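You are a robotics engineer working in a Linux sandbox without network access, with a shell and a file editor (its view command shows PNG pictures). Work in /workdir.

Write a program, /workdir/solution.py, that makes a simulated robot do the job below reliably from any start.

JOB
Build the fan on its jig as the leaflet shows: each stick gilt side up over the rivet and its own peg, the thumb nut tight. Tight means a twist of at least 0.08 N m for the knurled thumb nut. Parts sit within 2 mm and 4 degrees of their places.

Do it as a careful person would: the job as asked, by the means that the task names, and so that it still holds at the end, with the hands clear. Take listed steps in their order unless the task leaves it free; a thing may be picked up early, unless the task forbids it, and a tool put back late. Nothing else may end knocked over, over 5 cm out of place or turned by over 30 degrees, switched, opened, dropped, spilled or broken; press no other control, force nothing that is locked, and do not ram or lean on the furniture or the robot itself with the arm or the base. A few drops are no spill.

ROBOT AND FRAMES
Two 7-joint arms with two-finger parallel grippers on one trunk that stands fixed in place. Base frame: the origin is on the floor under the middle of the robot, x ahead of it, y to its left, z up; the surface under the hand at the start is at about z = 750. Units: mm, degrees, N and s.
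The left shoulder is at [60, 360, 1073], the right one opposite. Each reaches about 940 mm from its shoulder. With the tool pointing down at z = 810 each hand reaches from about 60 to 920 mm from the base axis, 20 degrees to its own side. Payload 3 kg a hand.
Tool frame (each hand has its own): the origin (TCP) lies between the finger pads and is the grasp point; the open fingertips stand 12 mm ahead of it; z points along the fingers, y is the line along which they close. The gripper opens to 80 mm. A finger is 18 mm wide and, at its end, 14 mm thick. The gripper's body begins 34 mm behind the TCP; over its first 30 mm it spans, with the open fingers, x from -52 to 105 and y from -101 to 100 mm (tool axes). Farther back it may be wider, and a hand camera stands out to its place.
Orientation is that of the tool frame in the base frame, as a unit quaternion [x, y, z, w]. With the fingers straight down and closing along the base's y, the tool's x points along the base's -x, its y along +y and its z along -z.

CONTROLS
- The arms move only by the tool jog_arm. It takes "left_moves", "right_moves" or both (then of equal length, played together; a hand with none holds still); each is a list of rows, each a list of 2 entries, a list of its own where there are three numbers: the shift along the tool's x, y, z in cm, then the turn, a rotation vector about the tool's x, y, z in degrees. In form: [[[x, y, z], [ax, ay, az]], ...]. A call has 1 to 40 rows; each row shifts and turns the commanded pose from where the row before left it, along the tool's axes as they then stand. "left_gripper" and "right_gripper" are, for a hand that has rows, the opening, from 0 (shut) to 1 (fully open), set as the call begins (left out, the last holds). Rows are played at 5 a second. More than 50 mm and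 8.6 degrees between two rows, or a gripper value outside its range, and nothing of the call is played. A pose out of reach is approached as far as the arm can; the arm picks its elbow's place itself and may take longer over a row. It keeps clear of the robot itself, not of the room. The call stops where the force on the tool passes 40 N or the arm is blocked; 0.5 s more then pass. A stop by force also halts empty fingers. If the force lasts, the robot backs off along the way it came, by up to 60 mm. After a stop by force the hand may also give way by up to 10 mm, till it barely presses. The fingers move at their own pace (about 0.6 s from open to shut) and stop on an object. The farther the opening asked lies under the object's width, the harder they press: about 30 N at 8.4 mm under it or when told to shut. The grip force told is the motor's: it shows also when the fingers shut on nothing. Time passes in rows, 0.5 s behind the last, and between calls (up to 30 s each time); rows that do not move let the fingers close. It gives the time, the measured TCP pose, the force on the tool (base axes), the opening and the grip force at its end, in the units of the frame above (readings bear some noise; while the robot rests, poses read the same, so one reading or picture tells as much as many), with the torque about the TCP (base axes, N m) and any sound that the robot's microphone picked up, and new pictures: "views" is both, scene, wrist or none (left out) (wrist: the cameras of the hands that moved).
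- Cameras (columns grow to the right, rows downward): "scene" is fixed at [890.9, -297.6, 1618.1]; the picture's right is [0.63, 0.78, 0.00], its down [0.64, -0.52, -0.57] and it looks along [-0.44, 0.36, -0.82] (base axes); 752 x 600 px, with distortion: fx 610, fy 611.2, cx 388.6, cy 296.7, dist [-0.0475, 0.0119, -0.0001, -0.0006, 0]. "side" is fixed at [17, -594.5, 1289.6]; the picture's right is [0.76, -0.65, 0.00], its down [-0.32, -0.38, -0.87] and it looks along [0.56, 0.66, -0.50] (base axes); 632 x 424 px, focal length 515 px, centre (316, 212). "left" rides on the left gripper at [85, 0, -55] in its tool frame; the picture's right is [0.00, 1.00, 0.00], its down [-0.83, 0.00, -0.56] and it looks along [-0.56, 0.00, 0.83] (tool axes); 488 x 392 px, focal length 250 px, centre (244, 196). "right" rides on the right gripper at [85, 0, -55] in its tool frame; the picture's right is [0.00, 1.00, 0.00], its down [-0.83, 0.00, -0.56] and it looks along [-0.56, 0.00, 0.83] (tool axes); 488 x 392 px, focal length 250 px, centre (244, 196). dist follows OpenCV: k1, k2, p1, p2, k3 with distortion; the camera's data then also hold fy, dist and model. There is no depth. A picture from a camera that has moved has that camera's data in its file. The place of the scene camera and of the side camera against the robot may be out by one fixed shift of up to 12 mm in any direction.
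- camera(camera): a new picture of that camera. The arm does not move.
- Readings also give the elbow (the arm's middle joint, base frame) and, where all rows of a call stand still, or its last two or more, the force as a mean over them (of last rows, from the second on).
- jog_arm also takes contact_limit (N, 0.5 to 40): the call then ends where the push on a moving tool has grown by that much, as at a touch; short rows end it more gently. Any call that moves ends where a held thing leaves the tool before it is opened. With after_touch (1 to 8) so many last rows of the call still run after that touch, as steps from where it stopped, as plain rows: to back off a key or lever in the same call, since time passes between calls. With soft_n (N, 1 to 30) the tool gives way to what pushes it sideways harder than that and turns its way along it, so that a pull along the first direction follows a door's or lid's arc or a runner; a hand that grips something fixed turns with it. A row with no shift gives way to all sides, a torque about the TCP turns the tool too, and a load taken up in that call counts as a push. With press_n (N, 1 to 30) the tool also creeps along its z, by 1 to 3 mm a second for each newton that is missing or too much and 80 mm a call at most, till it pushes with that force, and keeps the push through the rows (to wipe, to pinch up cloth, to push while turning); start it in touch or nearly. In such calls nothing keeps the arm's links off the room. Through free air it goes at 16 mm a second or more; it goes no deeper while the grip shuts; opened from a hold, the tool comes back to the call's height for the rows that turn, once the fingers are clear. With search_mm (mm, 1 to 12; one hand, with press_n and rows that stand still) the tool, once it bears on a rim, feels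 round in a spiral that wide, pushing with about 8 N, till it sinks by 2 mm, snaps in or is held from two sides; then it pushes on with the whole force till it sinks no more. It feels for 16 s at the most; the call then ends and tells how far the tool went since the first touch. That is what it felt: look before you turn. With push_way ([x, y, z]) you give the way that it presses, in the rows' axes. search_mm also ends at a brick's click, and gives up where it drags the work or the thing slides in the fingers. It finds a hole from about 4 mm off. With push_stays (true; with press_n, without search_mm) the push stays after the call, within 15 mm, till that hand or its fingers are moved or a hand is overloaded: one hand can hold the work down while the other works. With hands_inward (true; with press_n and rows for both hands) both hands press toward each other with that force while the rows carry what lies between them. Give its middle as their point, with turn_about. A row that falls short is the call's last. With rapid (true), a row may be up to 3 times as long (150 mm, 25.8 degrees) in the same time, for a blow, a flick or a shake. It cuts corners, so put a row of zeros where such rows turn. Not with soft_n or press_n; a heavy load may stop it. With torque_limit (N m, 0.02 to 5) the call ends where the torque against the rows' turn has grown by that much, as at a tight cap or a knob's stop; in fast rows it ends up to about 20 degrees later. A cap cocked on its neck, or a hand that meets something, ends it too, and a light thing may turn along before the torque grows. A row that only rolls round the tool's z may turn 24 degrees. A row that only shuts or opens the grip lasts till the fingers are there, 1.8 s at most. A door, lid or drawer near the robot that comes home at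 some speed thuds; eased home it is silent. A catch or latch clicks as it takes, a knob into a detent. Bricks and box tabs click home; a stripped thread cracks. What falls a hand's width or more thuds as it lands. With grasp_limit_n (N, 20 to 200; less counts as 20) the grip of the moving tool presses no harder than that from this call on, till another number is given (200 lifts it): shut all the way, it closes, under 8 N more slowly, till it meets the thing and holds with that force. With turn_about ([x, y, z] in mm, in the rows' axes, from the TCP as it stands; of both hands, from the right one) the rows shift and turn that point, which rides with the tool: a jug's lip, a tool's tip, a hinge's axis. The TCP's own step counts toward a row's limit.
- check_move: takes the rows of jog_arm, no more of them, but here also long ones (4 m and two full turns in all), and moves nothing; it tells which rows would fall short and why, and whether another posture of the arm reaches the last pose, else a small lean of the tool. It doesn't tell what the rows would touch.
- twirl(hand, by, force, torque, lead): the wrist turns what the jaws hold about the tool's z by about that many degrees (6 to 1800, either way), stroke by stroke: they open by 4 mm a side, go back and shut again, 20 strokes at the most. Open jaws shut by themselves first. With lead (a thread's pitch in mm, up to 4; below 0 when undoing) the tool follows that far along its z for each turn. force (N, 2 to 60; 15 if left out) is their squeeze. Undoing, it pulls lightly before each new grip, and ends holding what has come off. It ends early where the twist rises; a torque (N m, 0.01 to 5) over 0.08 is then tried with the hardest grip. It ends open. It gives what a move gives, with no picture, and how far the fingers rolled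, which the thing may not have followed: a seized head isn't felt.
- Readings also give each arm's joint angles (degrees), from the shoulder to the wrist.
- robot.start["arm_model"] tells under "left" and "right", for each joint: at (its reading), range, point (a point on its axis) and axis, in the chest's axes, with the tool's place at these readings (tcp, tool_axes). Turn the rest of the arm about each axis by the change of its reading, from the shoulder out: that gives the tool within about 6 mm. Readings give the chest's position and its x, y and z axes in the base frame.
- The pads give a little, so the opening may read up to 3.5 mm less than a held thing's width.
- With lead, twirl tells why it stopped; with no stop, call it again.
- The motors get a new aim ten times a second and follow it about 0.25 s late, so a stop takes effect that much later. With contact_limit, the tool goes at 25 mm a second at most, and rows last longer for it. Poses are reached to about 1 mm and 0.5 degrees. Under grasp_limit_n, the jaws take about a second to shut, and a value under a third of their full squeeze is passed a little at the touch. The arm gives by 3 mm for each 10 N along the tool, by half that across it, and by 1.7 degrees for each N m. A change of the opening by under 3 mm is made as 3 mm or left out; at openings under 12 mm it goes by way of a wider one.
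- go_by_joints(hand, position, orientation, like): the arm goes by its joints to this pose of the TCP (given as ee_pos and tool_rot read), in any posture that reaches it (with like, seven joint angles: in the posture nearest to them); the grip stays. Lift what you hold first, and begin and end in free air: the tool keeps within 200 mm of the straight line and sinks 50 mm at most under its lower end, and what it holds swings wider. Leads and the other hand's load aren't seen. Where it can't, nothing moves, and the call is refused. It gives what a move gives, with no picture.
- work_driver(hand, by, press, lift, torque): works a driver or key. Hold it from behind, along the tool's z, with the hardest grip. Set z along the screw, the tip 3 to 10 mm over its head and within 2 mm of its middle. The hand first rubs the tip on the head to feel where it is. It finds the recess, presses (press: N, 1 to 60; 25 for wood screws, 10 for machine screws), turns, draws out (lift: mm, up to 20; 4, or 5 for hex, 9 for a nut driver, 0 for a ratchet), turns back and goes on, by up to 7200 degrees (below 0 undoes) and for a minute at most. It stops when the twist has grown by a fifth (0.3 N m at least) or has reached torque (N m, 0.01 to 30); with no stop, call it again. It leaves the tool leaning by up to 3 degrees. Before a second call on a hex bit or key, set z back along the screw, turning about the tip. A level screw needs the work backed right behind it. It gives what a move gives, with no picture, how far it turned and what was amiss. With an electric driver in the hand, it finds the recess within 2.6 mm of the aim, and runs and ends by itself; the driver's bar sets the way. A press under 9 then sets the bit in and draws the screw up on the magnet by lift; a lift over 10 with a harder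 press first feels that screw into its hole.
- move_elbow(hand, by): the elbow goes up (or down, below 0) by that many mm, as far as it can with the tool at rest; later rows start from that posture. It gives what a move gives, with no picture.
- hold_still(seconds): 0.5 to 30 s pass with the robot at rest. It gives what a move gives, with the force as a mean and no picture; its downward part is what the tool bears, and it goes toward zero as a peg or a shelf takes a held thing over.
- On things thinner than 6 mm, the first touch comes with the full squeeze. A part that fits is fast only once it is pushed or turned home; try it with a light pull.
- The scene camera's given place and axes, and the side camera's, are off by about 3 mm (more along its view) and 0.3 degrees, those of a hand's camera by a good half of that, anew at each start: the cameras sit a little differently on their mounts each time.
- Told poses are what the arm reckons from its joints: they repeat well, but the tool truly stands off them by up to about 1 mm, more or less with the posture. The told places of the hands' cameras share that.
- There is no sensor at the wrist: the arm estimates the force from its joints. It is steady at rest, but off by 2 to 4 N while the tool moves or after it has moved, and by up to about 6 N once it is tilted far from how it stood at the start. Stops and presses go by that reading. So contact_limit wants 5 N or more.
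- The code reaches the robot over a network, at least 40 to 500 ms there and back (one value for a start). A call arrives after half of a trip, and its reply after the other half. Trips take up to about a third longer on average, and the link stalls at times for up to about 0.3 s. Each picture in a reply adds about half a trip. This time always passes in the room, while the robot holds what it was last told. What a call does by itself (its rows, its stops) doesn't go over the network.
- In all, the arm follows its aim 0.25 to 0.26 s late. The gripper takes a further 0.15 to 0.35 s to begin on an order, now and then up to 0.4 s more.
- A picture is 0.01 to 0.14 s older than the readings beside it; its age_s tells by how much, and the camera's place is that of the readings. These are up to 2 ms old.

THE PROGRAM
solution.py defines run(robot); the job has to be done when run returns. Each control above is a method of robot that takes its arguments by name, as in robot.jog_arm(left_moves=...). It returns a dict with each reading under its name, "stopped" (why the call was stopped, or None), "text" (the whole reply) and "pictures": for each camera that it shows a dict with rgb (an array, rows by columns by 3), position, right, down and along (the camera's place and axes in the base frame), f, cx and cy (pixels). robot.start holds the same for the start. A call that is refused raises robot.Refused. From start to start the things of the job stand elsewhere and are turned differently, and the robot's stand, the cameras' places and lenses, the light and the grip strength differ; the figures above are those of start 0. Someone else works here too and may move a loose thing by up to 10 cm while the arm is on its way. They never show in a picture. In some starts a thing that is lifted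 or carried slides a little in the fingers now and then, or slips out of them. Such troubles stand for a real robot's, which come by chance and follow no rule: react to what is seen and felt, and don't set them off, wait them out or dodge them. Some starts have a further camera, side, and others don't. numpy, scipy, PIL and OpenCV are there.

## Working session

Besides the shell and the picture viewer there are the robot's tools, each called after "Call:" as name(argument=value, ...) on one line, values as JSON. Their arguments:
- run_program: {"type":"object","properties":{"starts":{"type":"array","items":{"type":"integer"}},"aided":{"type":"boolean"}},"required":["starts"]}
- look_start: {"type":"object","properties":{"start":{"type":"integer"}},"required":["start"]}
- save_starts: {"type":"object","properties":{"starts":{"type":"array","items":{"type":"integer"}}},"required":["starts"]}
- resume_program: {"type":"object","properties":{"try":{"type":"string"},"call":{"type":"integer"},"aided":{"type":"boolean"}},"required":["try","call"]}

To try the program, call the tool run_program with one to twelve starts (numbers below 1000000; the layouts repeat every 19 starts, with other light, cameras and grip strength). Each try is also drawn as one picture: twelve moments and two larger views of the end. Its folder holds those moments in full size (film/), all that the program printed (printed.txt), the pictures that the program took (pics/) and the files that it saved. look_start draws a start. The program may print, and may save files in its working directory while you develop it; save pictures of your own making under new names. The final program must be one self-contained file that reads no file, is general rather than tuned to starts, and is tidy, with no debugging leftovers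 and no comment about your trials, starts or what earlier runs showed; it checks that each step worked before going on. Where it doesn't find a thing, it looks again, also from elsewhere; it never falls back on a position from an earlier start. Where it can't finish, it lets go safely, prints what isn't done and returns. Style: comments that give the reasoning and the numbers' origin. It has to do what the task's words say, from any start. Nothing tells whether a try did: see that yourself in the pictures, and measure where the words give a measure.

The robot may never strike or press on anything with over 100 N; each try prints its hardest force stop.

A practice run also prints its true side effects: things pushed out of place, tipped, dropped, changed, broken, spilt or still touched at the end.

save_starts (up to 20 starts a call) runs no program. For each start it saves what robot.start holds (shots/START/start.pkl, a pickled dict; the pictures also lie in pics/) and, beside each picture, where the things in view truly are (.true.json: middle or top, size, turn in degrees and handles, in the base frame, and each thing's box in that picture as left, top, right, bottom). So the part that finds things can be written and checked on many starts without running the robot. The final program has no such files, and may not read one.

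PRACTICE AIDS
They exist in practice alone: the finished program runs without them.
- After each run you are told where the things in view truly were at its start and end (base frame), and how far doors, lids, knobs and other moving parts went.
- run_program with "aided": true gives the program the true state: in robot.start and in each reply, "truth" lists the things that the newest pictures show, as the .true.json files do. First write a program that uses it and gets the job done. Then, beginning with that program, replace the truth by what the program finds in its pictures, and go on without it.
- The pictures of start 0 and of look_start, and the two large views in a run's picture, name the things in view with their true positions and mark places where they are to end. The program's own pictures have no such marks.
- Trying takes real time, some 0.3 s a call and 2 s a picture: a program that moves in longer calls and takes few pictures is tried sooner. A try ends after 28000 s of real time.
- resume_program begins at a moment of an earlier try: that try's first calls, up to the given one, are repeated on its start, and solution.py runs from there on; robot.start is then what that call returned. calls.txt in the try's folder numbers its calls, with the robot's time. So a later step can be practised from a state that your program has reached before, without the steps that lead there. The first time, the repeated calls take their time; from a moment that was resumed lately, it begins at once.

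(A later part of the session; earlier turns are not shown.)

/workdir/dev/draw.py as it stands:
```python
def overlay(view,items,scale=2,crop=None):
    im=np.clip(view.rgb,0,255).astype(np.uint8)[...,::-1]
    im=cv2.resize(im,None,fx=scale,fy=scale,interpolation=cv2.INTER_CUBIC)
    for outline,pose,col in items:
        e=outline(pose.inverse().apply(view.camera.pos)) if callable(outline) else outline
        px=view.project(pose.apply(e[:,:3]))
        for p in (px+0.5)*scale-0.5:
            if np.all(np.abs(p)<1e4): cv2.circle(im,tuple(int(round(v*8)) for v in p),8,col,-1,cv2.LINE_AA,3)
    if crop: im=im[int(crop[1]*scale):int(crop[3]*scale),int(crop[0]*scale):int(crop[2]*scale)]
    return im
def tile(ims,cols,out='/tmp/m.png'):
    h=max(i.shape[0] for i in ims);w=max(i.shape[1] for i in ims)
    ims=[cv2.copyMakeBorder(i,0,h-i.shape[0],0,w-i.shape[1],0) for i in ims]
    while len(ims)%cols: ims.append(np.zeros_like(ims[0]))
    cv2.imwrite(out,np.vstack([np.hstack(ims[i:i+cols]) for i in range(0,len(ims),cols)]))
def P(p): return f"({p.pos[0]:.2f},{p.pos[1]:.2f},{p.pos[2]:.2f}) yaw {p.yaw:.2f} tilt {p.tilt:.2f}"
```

```bash
cd /workdir; ls; ls src dev runs; wc -l src/*.py; cat dev/build.sh dev/wrap.py dev/lg.sh dev/util.py
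```

```text
__pycache__
dev
pics
runs
shots
solution.py
src
start0
dev:
build.sh
cal.py
draw.py
e1.py
e2.py
e3.py
e4.py
e5.py
e6.py
jigfit.py
lg.sh
lib0.py
mont.py
num.py
s1.py
s2.py
util.py
wrap.py
x1.py
x2.py
x3.py
x4.py
x5.py
x6.py
x7.py
xc.py

runs:
002_start0
003_start0
004_start12
004_start8
005_start1
006_start1
006_start3
006_start5
007_start17
008_start3
009_start3
010_start3
011_start3
012_start3
013_start3
014_start3
015_start3
016_start3
017_start0
018_start20
018_start21
018_start22
018_start23
018_start24
018_start25
018_start26
018_start27
018_start28
019_start29
019_start30
019_start31
019_start32
019_start33
019_start34
019_start35
019_start36
019_start37
020_start39
020_start46
020_start50
020_start55
021_start41

src:
00_head.py
10_geometry.py
20_view.py
30_parts.py
35_search.py
40_hand.py
45_room.py
50_job.py
   10 src/00_head.py
   85 src/10_geometry.py
  264 src/20_view.py
  132 src/30_parts.py
  186 src/35_search.py
  149 src/40_hand.py
  120 src/45_room.py
  468 src/50_job.py
 1414 total
#!/bin/bash
# usage: build.sh [extra files]  -> solution.py with the development wrapper
cd /workdir && cat src/*.py dev/wrap.py "$@" > solution.py && python3 -m py_compile solution.py


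# ---- development wrapper ----
import pickle as _pickle
np.set_printoptions(suppress=True,linewidth=200,precision=2)
def log(*a):
    with open('log.txt','a') as f: print(*a,file=f)
def P(p): return "None" if p is None else f"({p.pos[0]:.2f},{p.pos[1]:.2f},{p.pos[2]:.2f}) yaw {p.yaw:.2f} tilt {p.tilt:.2f}"
_n=[0]; TRUTH={}
_note=Hand.note
def _note2(self,reply):
    _note(self,reply)
    h,s=heading_and_swing(self.pose.rot)
    log(f"    {self.side[0]} t={reply.get('time_s')} {self.pose.pos} h {h:.1f} sw {s[:2]} w {self.opening} gf {reply.get(self.side+'_gripper_force')} f {self.force} q7 {self.joints[6]}", self.stopped or '', *[l for l in reply.get('text','').split('\n') if 'sound' in l.lower() or 'heard' in l.lower()])
    if reply.get('truth'): TRUTH['now']=reply['truth']
Hand.note=_note2
_look=Hand.look
def _look2(self,*a,**k):
    v=_look(self,*a,**k); _n[0]+=1; v.n=_n[0]
    pic=dict(self.reply['pictures'][self.side]); rgb=pic.pop('rgb')
    cv2.imwrite(f'v{_n[0]:03d}.png',np.asarray(rgb)[...,::-1])
    _pickle.dump(dict(pic=pic,p=self.pose.pos,m=self.mount,w=self.opening,side=self.side,truth=self.reply.get('truth')),open(f'v{_n[0]:03d}.pkl','wb'))
    log(f'  look v{_n[0]:03d}')
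    return v
Hand.look=_look2
def things(t):
    if isinstance(t,dict):
        if 'things' in t: return t['things']
        return [x for v in t.values() for x in things(v)]
    return t
def true(name,t=None):
    return [x for x in things(t or TRUTH['now']) if name in x['name']]
def tlog(*names):
    for n in names:
        for x in true(n): log('  TRUE',x['name'],x['centre'],x['yaw'],x['tilt'],x['foot_top_z'])
#!/bin/bash
# usage: lg.sh RUN [grep pattern]
for d in /workdir/runs/$(printf %03d $1)_*; do echo "== $d"; tail -4 $d/printed.txt; grep -v "^    [lr] t=\|^  look v" $d/log.txt | grep -E "${2:-.}" | sed 's/np.float64//g' | cut -c1-${3:-230}; done
import pickle,glob,sys,os
import numpy as np
np.set_printoptions(suppress=True,linewidth=170,precision=2)
src=''.join(open(f).read() for f in sorted(glob.glob('/workdir/src/*.py')))
exec(compile(src,'src','exec'),globals())
def old(f,mount=CAMERA_PLACE):
    d=pickle.load(open(f,'rb'));return View(d['pic'],d['p'],mount,d['w'])
exec(open('/workdir/dev/draw.py').read(),globals())
def V(d,n,mount=None):
    f=f'{d}/v{n:03d}'; x=pickle.load(open(f+'.pkl','rb')); pic=dict(x['pic']); pic['rgb']=cv2.imread(f+'.png')[...,::-1]
    v=View(pic,x['p'],x['m'] if mount is None else mount,x['w']); v.truth=x['truth']; v.side=x['side']; v.n=n; return v
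def R(n): return sorted(glob.glob(f'/workdir/runs/{n:03d}_*'))
def survey(d,ns=(('r',(1,2)),('l',(3,4,5,6)))):
    out=[]
    for side,k in ns:
        m=camera_mount([V(d,n) for n in k])
        out+=[V(d,n,m if m is not None else CAMERA_PLACE) for n in k]
    return out
def truths(vs,name):
    o={}
    for v in vs:
        for t in v.truth or []:
            if name in t['name']: o[(t['name'],tuple(t['centre']))]=t
    return list(o.values())
```

```bash
cd /workdir; cat src/00_head.py src/10_geometry.py src/20_view.py src/30_parts.py
```

```text
import collections
import copy
import itertools
import math

import cv2
import numpy as np
from scipy.optimize import least_squares
from scipy.spatial.transform import Rotation

# ----------------------------------------------------------------------------------------------
# Poses
# ----------------------------------------------------------------------------------------------

UP = np.array([0.0, 0.0, 1.0])
DOWN = np.diag([-1.0, 1.0, -1.0])  # fingers down, the hand's camera looking towards +x


def turn(x=0.0, y=0.0, z=0.0):
    """Rotation matrix of a rotation vector in degrees."""
    return Rotation.from_rotvec([x, y, z], degrees=True).as_matrix()


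def rotation_vector(rot):
    return Rotation.from_matrix(rot).as_rotvec(degrees=True)


def wrap(angle, period=360.0):
    return (angle + period / 2) % period - period / 2


def unit(vector):
    return vector / np.maximum(np.linalg.norm(vector, axis=-1, keepdims=True), 1e-9)


def bearing(vector):
    return math.degrees(math.atan2(vector[1], vector[0]))


def angle_between(a, b):
    return math.degrees(math.acos(np.clip(unit(a) @ unit(b), -1, 1)))


class Pose:
    """Place and orientation of one frame in another."""

    def __init__(self, pos=(0, 0, 0), rot=None):
        self.pos = np.array(pos, float)
        self.rot = np.eye(3) if rot is None else np.array(rot, float)

    def __matmul__(self, inner):
        return Pose(self.apply(inner.pos), self.rot @ inner.rot)

    def apply(self, points):
        return np.asarray(points, float) @ self.rot.T + self.pos

    def inverse(self):
        return Pose(-self.pos @ self.rot, self.rot.T)

    def shifted(self, by):
        return Pose(self.pos + by, self.rot)

    def raised(self, by):
        return self.shifted(by * UP)

    def gap(self, other):
        """Distance (mm) and angle (degrees) to another pose."""
        return (np.linalg.norm(self.pos - other.pos),
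                np.linalg.norm(rotation_vector(self.rot.T @ other.rot)))

    @property
    def yaw(self):
        return bearing(self.rot[:, 0])

    @property
    def tilt(self):
        return angle_between(self.rot[:, 2], UP)


def level(pos, yaw=0.0):
    return Pose(pos, turn(z=yaw))


def facing(heading, lean=0.0):
    """Tool orientation whose camera looks along `heading`; a lean above 0 lowers the camera."""
    return turn(z=heading) @ turn(y=-lean) @ DOWN


def heading_and_swing(rot):
    """Splits a tool orientation into its heading and the tilt (a rotation vector) that is left."""
    quat = Rotation.from_matrix(rot @ DOWN).as_quat()
    heading = wrap(2 * math.degrees(math.atan2(quat[2], quat[3])))
    return heading, rotation_vector(turn(z=-heading) @ rot @ DOWN)


# ----------------------------------------------------------------------------------------------
# Pictures of the hand cameras, and fitting a known outline to the edges in them
# ----------------------------------------------------------------------------------------------

CAMERA_PLACE = np.array([85.0, 0.0, -55.0])  # nominal, tool frame
CAMERA_LEAN = 34.24                          # its view against the fingers, degrees
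CAMERA_AXES = turn(y=-CAMERA_LEAN) @ turn(z=90)


class View:
    """A picture with the camera's place, which is reckoned from the tool's place and the mount."""

    def __init__(self, picture, tool_pos, mount, opening):
        self.rgb = np.asarray(picture["rgb"], np.float32)
        self.focal = picture["f"]
        self.centre = np.array([picture["cx"], picture["cy"]], float)
        axes = np.column_stack([picture["right"], picture["down"], picture["along"]])
        axes = Rotation.from_matrix(axes).as_matrix()
        # The camera's axes come with one more digit than the tool's quaternion.
        self.tool = Pose(tool_pos, axes @ CAMERA_AXES.T)
        self.camera = Pose(self.tool.apply(mount), axes)
        self.opening = opening
        self.free = self._free_pixels()
        # Log ratios of red and of blue to green. Most of any picture is grey, so taking off the
        # median takes off the camera's colour cast.
        light = np.log(cv2.GaussianBlur(self.rgb, (0, 0), 0.8) + 8)
        tint = light[..., ::2] - light[..., 1:2]
        self.tint = tint - np.median(tint[self.free > 0], axis=0)

    def _free_pixels(self):
        """Mask of what the fingers leave to be seen: each is a pad and a slanting shank."""
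        free = np.zeros(self.rgb.shape[:2], np.uint8)
        free[3:-3, 3:-3] = 1
        for side in (1, -1):
            for ends in (((10, -2, 14), (-7, -2, 14)), ((-5, 7, 15), (-34, 12, 34))):
                corners = [(x, side * (self.opening / 2 + y), z)
                           for z, *across in ends for y in across for x in (-9, 10)]
                hull = cv2.convexHull(np.rint(self.project(self.tool.apply(corners))).astype(np.int32))
                cv2.fillConvexPoly(free, hull, 0)
        return free

    def project(self, points):
        local = (np.asarray(points, float) - self.camera.pos) @ self.camera.rot
        return self.centre + self.focal * local[..., :2] / np.maximum(local[..., 2:], 1.0)

    def on_plane(self, pixel, z):
        """The point at height z that is seen at this pixel."""
        ray = self.camera.rot @ np.append((np.asarray(pixel) - self.centre) / self.focal, 1.0)
        return self.camera.pos + ray * (z - self.camera.pos[2]) / ray[2]

    def shows(self, pixels):
        return sample(self.free, pixels, cv2.INTER_NEAREST) > 0


def sample(image, pixels, interpolation=cv2.INTER_LINEAR):
    """Values of an image at an array of (column, row) places; zero outside."""
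    pixels = np.asarray(pixels, np.float32)
    grid = pixels.reshape(-1, *pixels.shape[-2:]) if pixels.ndim > 1 else pixels[None, None]
    values = cv2.remap(image, grid, None, interpolation)
    return values.reshape(pixels.shape[:-1] + image.shape[2:])


# An outline is an array with one row for each edge point: its place, the direction of the edge,
# the direction in which the background lies, and how the picture's red changes that way
# (+1 rises, -1 falls, 0: any change of colour will do).

def edge_points(places, along, outward, change):
    places = np.asarray(places, float)
    return np.column_stack([places, np.broadcast_to(along, places.shape),
                            np.broadcast_to(outward, places.shape), np.full(len(places), change)])


def line_edge(a, b, step, change=0, trim=1.0, outward=None):
    """Straight edge; unless told otherwise the background is on its right, seen from above."""
    a, b = np.asarray(a, float), np.asarray(b, float)
    length, along = np.linalg.norm(b - a), unit(b - a)
    count = max(1, round((length - 2 * trim) / step))
    offsets = trim + (np.arange(count) + 0.5) / count * (length - 2 * trim)
    outward = np.cross(along, UP) if outward is None else outward
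    return edge_points(a + offsets[:, None] * along, along, outward, change)


def polygon_edge(corners, z, step, change=0, trim=1.0):
    return np.vstack([line_edge((*a, z), (*b, z), step, change, trim)
                      for a, b in zip(corners, np.roll(corners, -1, axis=0))])


def arc_edge(centre, radius, count, change=0, start=0.0, end=360.0):
    """Level arc; a radius below 0 makes it the rim of a hole."""
    angles = np.radians(start + (np.arange(count) + 0.5) / count * (end - start))
    radial = np.column_stack([np.cos(angles), np.sin(angles), np.zeros(count)])
    return edge_points(np.asarray(centre) + abs(radius) * radial, np.cross(UP, radial),
                       np.sign(radius) * radial, change)


def square(half):
    return np.array([(-half, -half), (half, -half), (half, half), (-half, half)])


def placed(edges, pose):
    return np.column_stack([pose.apply(edges[:, :3]), edges[:, 3:6] @ pose.rot.T,
                            edges[:, 6:9] @ pose.rot.T, edges[:, 9]])


def faces_eye(edges, eye):
    return np.sum((eye - edges[:, :3]) * edges[:, 6:9], axis=1) > 0


def slab_silhouette(edges, eye, thickness):
    """Where a slab's side is in view, its lower edge is what stands out against the background."""
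    edges = edges.copy()
    edges[faces_eye(edges, eye), 2] -= thickness
    return edges


def lathe(profile, sides=24):
    """Corners of a turned body with this (radius, height) profile."""
    angles = np.radians(np.arange(sides) * 360 / sides)
    return np.array([(r * math.cos(a), r * math.sin(a), z) for r, z in profile for a in angles])


def silhouette(bodies, eye, step=1.0, creases=()):
    """Outline of convex bodies (arrays of corners) that are joined into one thing.

    `creases` are further edges of the first body, kept where no other body stands before them.
    """
    sight = unit(np.vstack(bodies).mean(axis=0) - eye)
    across = unit(np.cross(sight, np.eye(3)[np.argmin(np.abs(sight))]))
    axes = np.column_stack([across, np.cross(sight, across), sight])

    def flat(points):
        local = (points - eye) @ axes
        return (100 * local[:, :2] / local[:, 2:]).astype(np.float32)

    rings = [body[cv2.convexHull(flat(body), returnPoints=False)[:, 0]] for body in bodies]
    parts = []
    for ring in rings:
        legs = np.roll(ring, -1, axis=0) - ring
        lengths = np.linalg.norm(legs, axis=1)
        starts = np.cumsum(lengths) - lengths
        run = np.arange(step / 2, lengths.sum(), step)
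        leg = np.searchsorted(starts, run) - 1
        along = unit(legs[leg])
        places = ring[leg] + along * (run - starts[leg])[:, None]
        edges = edge_points(places, along, unit(np.cross(along, places - eye)), 0)
        if ring is rings[0]:
            edges = np.vstack([edges, *creases])
        for other in rings:
            if other is not ring:
                hull = flat(other)
                edges = edges[[cv2.pointPolygonTest(hull, tuple(map(float, point)), True) < -0.3
                               for point in flat(edges[:, :3])]]
        parts.append(edges)
    return np.vstack(parts)


def in_picture(edges, pose, view):
    """Pixels of the edge points and the unit normals there, pointing to the background."""
    pixels = view.project(pose.apply(edges[:, :3]))
    along, outward = (view.project(pose.apply(edges[:, :3] + 0.05 * edges[:, k:k + 3])) - pixels
                      for k in (3, 6))
    normals = unit(along)[:, ::-1] * [1, -1]
    return pixels, normals * np.where(np.sum(normals * outward, axis=1) < 0, -1, 1)[:, None]


def find_edges(image, pixels, normals, change, reach):
    """Looks along each normal for the clearest step near by.

    Gives its offset in pixels (NaN for none) and its contrast, above 0 where the outside is brighter.
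    """
    offsets = np.arange(-reach - 1.5, reach + 1.6, 0.5)
    line = pixels[:, None] + offsets[None, :, None] * normals[:, None]
    sideways = (normals[:, ::-1] * [1, -1])[:, None]
    profile = sum(sample(image, line + k * sideways, cv2.INTER_CUBIC) for k in (-1, 0, 1)) / 3
    slope = (profile[:, 4:] + profile[:, 3:-1] - profile[:, 1:-3] - profile[:, :-4]) / 3
    offsets = offsets[2:-2]
    strength = np.where(change[:, None] == 0, np.linalg.norm(slope, axis=2),
                        change[:, None] * slope[..., 0])
    before, here, after = strength[:, :-2], strength[:, 1:-1], strength[:, 2:]
    peaks = (here >= before) & (here > after) & (here > 3.0)  # the grain gives slopes of up to 2
    # The root keeps a bright edge next door from outbidding a faint one in the right place.
    merit = peaks * np.sqrt(np.abs(here)) * np.exp(-0.5 * (offsets[1:-1] / reach) ** 2)
    rows, best = np.arange(len(pixels)), np.argmax(merit, axis=1)
    a, b, c = before[rows, best], here[rows, best], after[rows, best]
    fine = offsets[1:-1][best] + 0.25 * (a - c) / np.minimum(a - 2 * b + c, -1e-6)
    inside, outside = (profile[rows, best + k].mean(axis=1) + 10 for k in (0, 6))
    return np.where(peaks[rows, best], fine, np.nan), (outside - inside) / (outside + inside)


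def fit_outline(outline, guess, views, spread, reaches=(8, 5, 3, 2, 1.5), start=None):
    """Moves a thing's pose till its outline lies on the edges in the views.

    `outline(eye)` gives the edges seen from a place in the thing's frame. `spread` says how far the
    guess may be off along and about each of the thing's axes (mm, degrees), so that whatever the
    pictures leave open stays as guessed. Returns the pose and the share of its edge points that
    have an edge within a pixel.
    """
    def posed(x):
        return guess @ Pose(x[:3], turn(*x[3:6]))

    def misses(x):
        # x[6] is the swelling of bright shapes that blur brings, in pixels.
        pose = posed(x)
        return np.concatenate([np.sum((view.project(pose.apply(edges[:, :3])) - found) * normals, axis=1)
                               - x[6] * contrast for view, edges, found, normals, contrast in matches])

    def cost(x):
        scaled = misses(x) / scale
        return np.append(np.sign(scaled) * np.sqrt(np.log1p(scaled ** 2)), x / np.append(spread, 0.5))

    x = np.zeros(7)
    if start is not None:
        offset = guess.inverse() @ start
        x[:6] = np.append(offset.pos, rotation_vector(offset.rot))
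    for reach in reaches:
        pose, matches, expected = posed(x), [], 0
        for view in views:
            edges = outline(pose.inverse().apply(view.camera.pos))
            pixels, normals = in_picture(edges, pose, view)
            shown = view.shows(pixels + 2 * normals) & view.shows(pixels - 2 * normals)
            offsets, contrast = find_edges(view.rgb, pixels, normals, edges[:, 9], reach)
            good = shown & np.isfinite(offsets)
            found = pixels + offsets[:, None] * normals
            matches.append((view, edges[good], found[good], normals[good], contrast[good]))
            expected += shown.sum()
        if sum(len(match[1]) for match in matches) < 12:
            return pose, 0.0
        scale = max(0.5, reach / 3)
        x = least_squares(cost, x, x_scale=np.append(np.minimum(spread, 1.0), 0.2), max_nfev=12).x
    return posed(x), np.sum(np.abs(misses(x)) < 1.0) / expected


def pad_outline(opening):
    """Edges of the two black pads in the tool frame: their ends, and where they meet the finger.

    Measured in pictures from cameras that had been calibrated against the jig.
    """
    parts = []
    for side in (1, -1):
        def at(x, y, z):
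            return x, side * (opening / 2 + y), z
        parts.append(line_edge(at(9, 9.2, 8), at(9, 9.3, -4), 0.7, 1, 0, (0, side, 0)))
        parts.append(line_edge(at(9, 7.5, 9.2), at(9, 0, 9.05), 0.7, 1, 0, (0, 0, 1)))
        parts.append(line_edge(at(7, 8.15, -5.7), at(-6, 8.15, -5.7), 1.5, 1, 0, (0, side, 0)))
    return np.vstack(parts)


def camera_mount(views):
    """Where the camera sits on the tool, from where it sees the pads; None if they don't show.

    The mount is some 2 mm off its nominal place, more than the sticks' holes allow.
    """
    best, best_share = None, 0.5
    for view in views:
        bare = copy.copy(view)
        bare.free = np.ones_like(view.free)
        edges = pad_outline(view.opening)
        pads, share = fit_outline(lambda eye: edges, view.tool, [bare], (2, 2, 2, 0.02, 0.02, 0.15),
                                  (12, 8, 5, 3, 2, 1.5))
        if share > best_share:
            best, best_share = view.tool.inverse().apply(view.camera.pos - pads.pos + view.tool.pos), share
    return best




# ----------------------------------------------------------------------------------------------
# The kit. Sizes are in mm and were measured in close views of the hand cameras.
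# ----------------------------------------------------------------------------------------------

# The leaflet's order, from the lowest peg to the highest.
ORDER = ("guard", "red", "orange", "yellow", "green", "teal", "blue", "purple", "guard")

# Tint of each blade (see View.tint).
TINTS = {"guard": (0.19, -0.11), "red": (0.91, 0.01), "orange": (0.49, -0.41), "yellow": (0.11, -1.03),
         "green": (-0.64, -0.57), "teal": (-0.84, 0.12), "blue": (-0.34, 0.68), "purple": (0.2, 0.65)}

# Board: origin in the middle of the felt, x away from the robot. Two pairs of rails bear the sticks.
TABLE_Z, BOARD_THICKNESS = 750.5, 9.0
BOARD_HALF, FRAME_WIDTH, RAIL_TOP = np.array([180.0, 410.0]), 8.0, 10.0
RAILS = [np.array([(-150, y - 5), (160, y - 5), (160, y + 5), (-150, y + 5)], float)
         for y in (-360, -235, 235, 360)]

# Stick: origin in the pivot hole on the upper face, x towards the blade.
STICK_THICKNESS = 2.0
HOLE_RADIUS, NECK = 2.95, 55.0  # the blade begins at the neck
STICK_SIDE = np.array([(-12.0, 0.0), (-10.93, 4.02), (-8.0, 6.97), (-4.0, 8.05), (NECK, 7.07)]
                      + [(152 + 23 * math.sin(a), 23 * math.cos(a)) for a in np.radians(range(0, 91, 15))])
SLOT = np.array([(131.2, -2.45), (131.2, 2.45), (138.5, 2.45), (138.5, -2.45)])
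DIAMONDS = ((70.45, 3.4, 2.75), (81.7, 4.65, 3.95), (95.0, 6.35, 5.35), (111.2, 8.25, 6.85))  # x, half sizes

# Jig: origin on the felt under the middle of the seat, x along the middle stick.
PLATE = np.array([(-25, -35), (75, -165), (140, -150), (185, -70),
                  (185, 70), (140, 150), (75, 165), (-25, 35)], float)
PLATE_TOP, SEAT_FLOOR, SEAT_TOP = 12.0, 14.0, 17.0
SEAT_INNER, SEAT_OUTER = 7.5, 11.5  # half sides
PEG_CIRCLE, PEG_RADIUS, PIN_HEIGHT = 135.0, 6.0, 7.0

# Rivet: origin under its head, z along the shank. Nut: origin under its collar, z towards the dome.
HEAD_HALF, HEAD_HEIGHT, SHANK_RADIUS, RIVET_LENGTH = 7.0, 4.0, 2.45, 32.0
NUT_RADIUS, NUT_HEIGHT = 10.5, 14.0


def stick_place(index):
    """Where a stick belongs on the jig: the pegs are 14 degrees apart and rise by 2.1 mm each."""
    return level((0, 0, 18.0 + 2.1 * index + STICK_THICKNESS), (4 - index) * 14.0)


def peg_shoulder(index):
    return stick_place(index).apply((PEG_CIRCLE, 0, -STICK_THICKNESS))


def within_stick(points, margin=0.0):
    """Which points, given in a stick's frame, lie over or under it."""
    x = points[..., 0]
    return ((np.abs(points[..., 1]) < np.interp(x, *STICK_SIDE.T) + margin)
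            & (x > STICK_SIDE[0, 0] - margin) & (x < STICK_SIDE[-1, 0] + margin))


def uncovered(edges, eye, sticks, margin=1.0):
    """The edge points that none of these sticks hides from the eye."""
    for stick in sticks:
        points, origin = stick.inverse().apply(edges[:, :3]), stick.inverse().apply(eye)
        cut = points + (origin - points) * (points[:, 2:] / (points[:, 2:] - origin[2]))
        edges = edges[(points[:, 2] > -0.5) | ~within_stick(cut, margin)]
    return edges


STICK_CORNERS = np.vstack([STICK_SIDE * [1, -1], STICK_SIDE[-2:0:-1]])
STICK_RIMS = np.vstack([polygon_edge(STICK_CORNERS, 0, 2.5, trim=0.0), polygon_edge(SLOT, 0, 2.0),
                        arc_edge((0, 0, 0), -HOLE_RADIUS, 16)])
STICK_GILT = np.vstack([polygon_edge([(x - a, 0), (x, -b), (x + a, 0), (x, b)], 0, 1.5)
                        for x, a, b in DIAMONDS])


def stick_outline(eye):
    return np.vstack([slab_silhouette(STICK_RIMS, eye, STICK_THICKNESS), STICK_GILT])


def board_outline(eye):
    frame = polygon_edge(square(1.0)[::-1] * (BOARD_HALF - FRAME_WIDTH), 0, 20, trim=10)
    rim = polygon_edge(square(1.0) * BOARD_HALF, 0, 20, trim=10)
    rails = np.vstack([polygon_edge(rail, RAIL_TOP, 30) for rail in RAILS])
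    return np.vstack([frame, slab_silhouette(rim, eye, BOARD_THICKNESS), rails])


JIG_TOPS = np.vstack([polygon_edge(square(SEAT_OUTER), SEAT_TOP, 1.5, -1),
                      polygon_edge(square(SEAT_INNER)[::-1], SEAT_TOP, 1.5, -1)]
                     + [arc_edge(peg_shoulder(index), PEG_RADIUS, 14, -1) for index in range(len(ORDER))])
PLATE_RIM = polygon_edge(PLATE, PLATE_TOP, 6, 1, 3)


def jig_outline(eye, laid=(), held=()):
    """Seat, pegs, plate and the sticks laid on them, as far as other sticks leave them open to view.

    The sticks are given as poses in the jig's frame.
    """
    parts = [JIG_TOPS, slab_silhouette(PLATE_RIM, eye, PLATE_TOP)]
    parts += [placed(stick_outline(stick.inverse().apply(eye))[::2], stick) for stick in laid]
    return np.vstack([uncovered(edges, eye, [*laid[max(index - 1, 0):], *held])
                      for index, edges in enumerate(parts)])


RIVET_BODIES = (np.array([(x, y, z) for x, y in square(HEAD_HALF) for z in (0.0, HEAD_HEIGHT)]),
                lathe(((SHANK_RADIUS, HEAD_HEIGHT), (SHANK_RADIUS, 30.0), (1.6, RIVET_LENGTH))))
NUT_BODIES = (lathe(((7.0, 3.3), (10.7, 4.3), (10.7, 11.8), (9.6, 12.9), (5.0, NUT_HEIGHT))),
              lathe(((7.0, 0.0), (7.0, 3.3))))


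def rivet_outline(eye):
    top = polygon_edge(square(HEAD_HALF - 0.1), HEAD_HEIGHT, 1.0)
    return silhouette(RIVET_BODIES, eye, creases=[top[faces_eye(top, eye) & (eye[2] > HEAD_HEIGHT)]])


def nut_outline(eye):
    edges = silhouette(NUT_BODIES, eye)
    if eye[2] > -0.3 * np.linalg.norm(eye):
        return edges
    return np.vstack([edges, arc_edge((0, 0, 0), -2.5, 12), arc_edge((0, 0, 0), 7.0, 24)])


def shank_outline(eye, foot):
    """The part of the rivet's shank that stands above the height `foot`."""
    body = lathe(((SHANK_RADIUS, foot), (SHANK_RADIUS, 30.0), (1.5, RIVET_LENGTH)))
    edges = silhouette([body], eye, 0.5)
    return edges[edges[:, 2] > foot + 0.5]


# A small part: its convex bodies and outline, the point to hold it by when it isn't upright, the
# height of the TCP over its foot when it is, and the orientations that it can rest in.
Part = collections.namedtuple("Part", "name bodies outline middle grip_height rests")
RIVET = Part("rivet", RIVET_BODIES, rivet_outline, np.array([0, 0, 2.0]), 28.0,
             [turn(z=yaw) for yaw in range(0, 90, 15)]
             + [turn(z=yaw) @ turn(y=99) for yaw in range(0, 360, 10)])
NUT = Part("nut", NUT_BODIES, nut_outline, np.array([0, 0, 8.0]), 14.0,
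           [np.eye(3), turn(y=180)] + [turn(z=yaw) @ turn(y=90) for yaw in range(0, 360, 15)])
```

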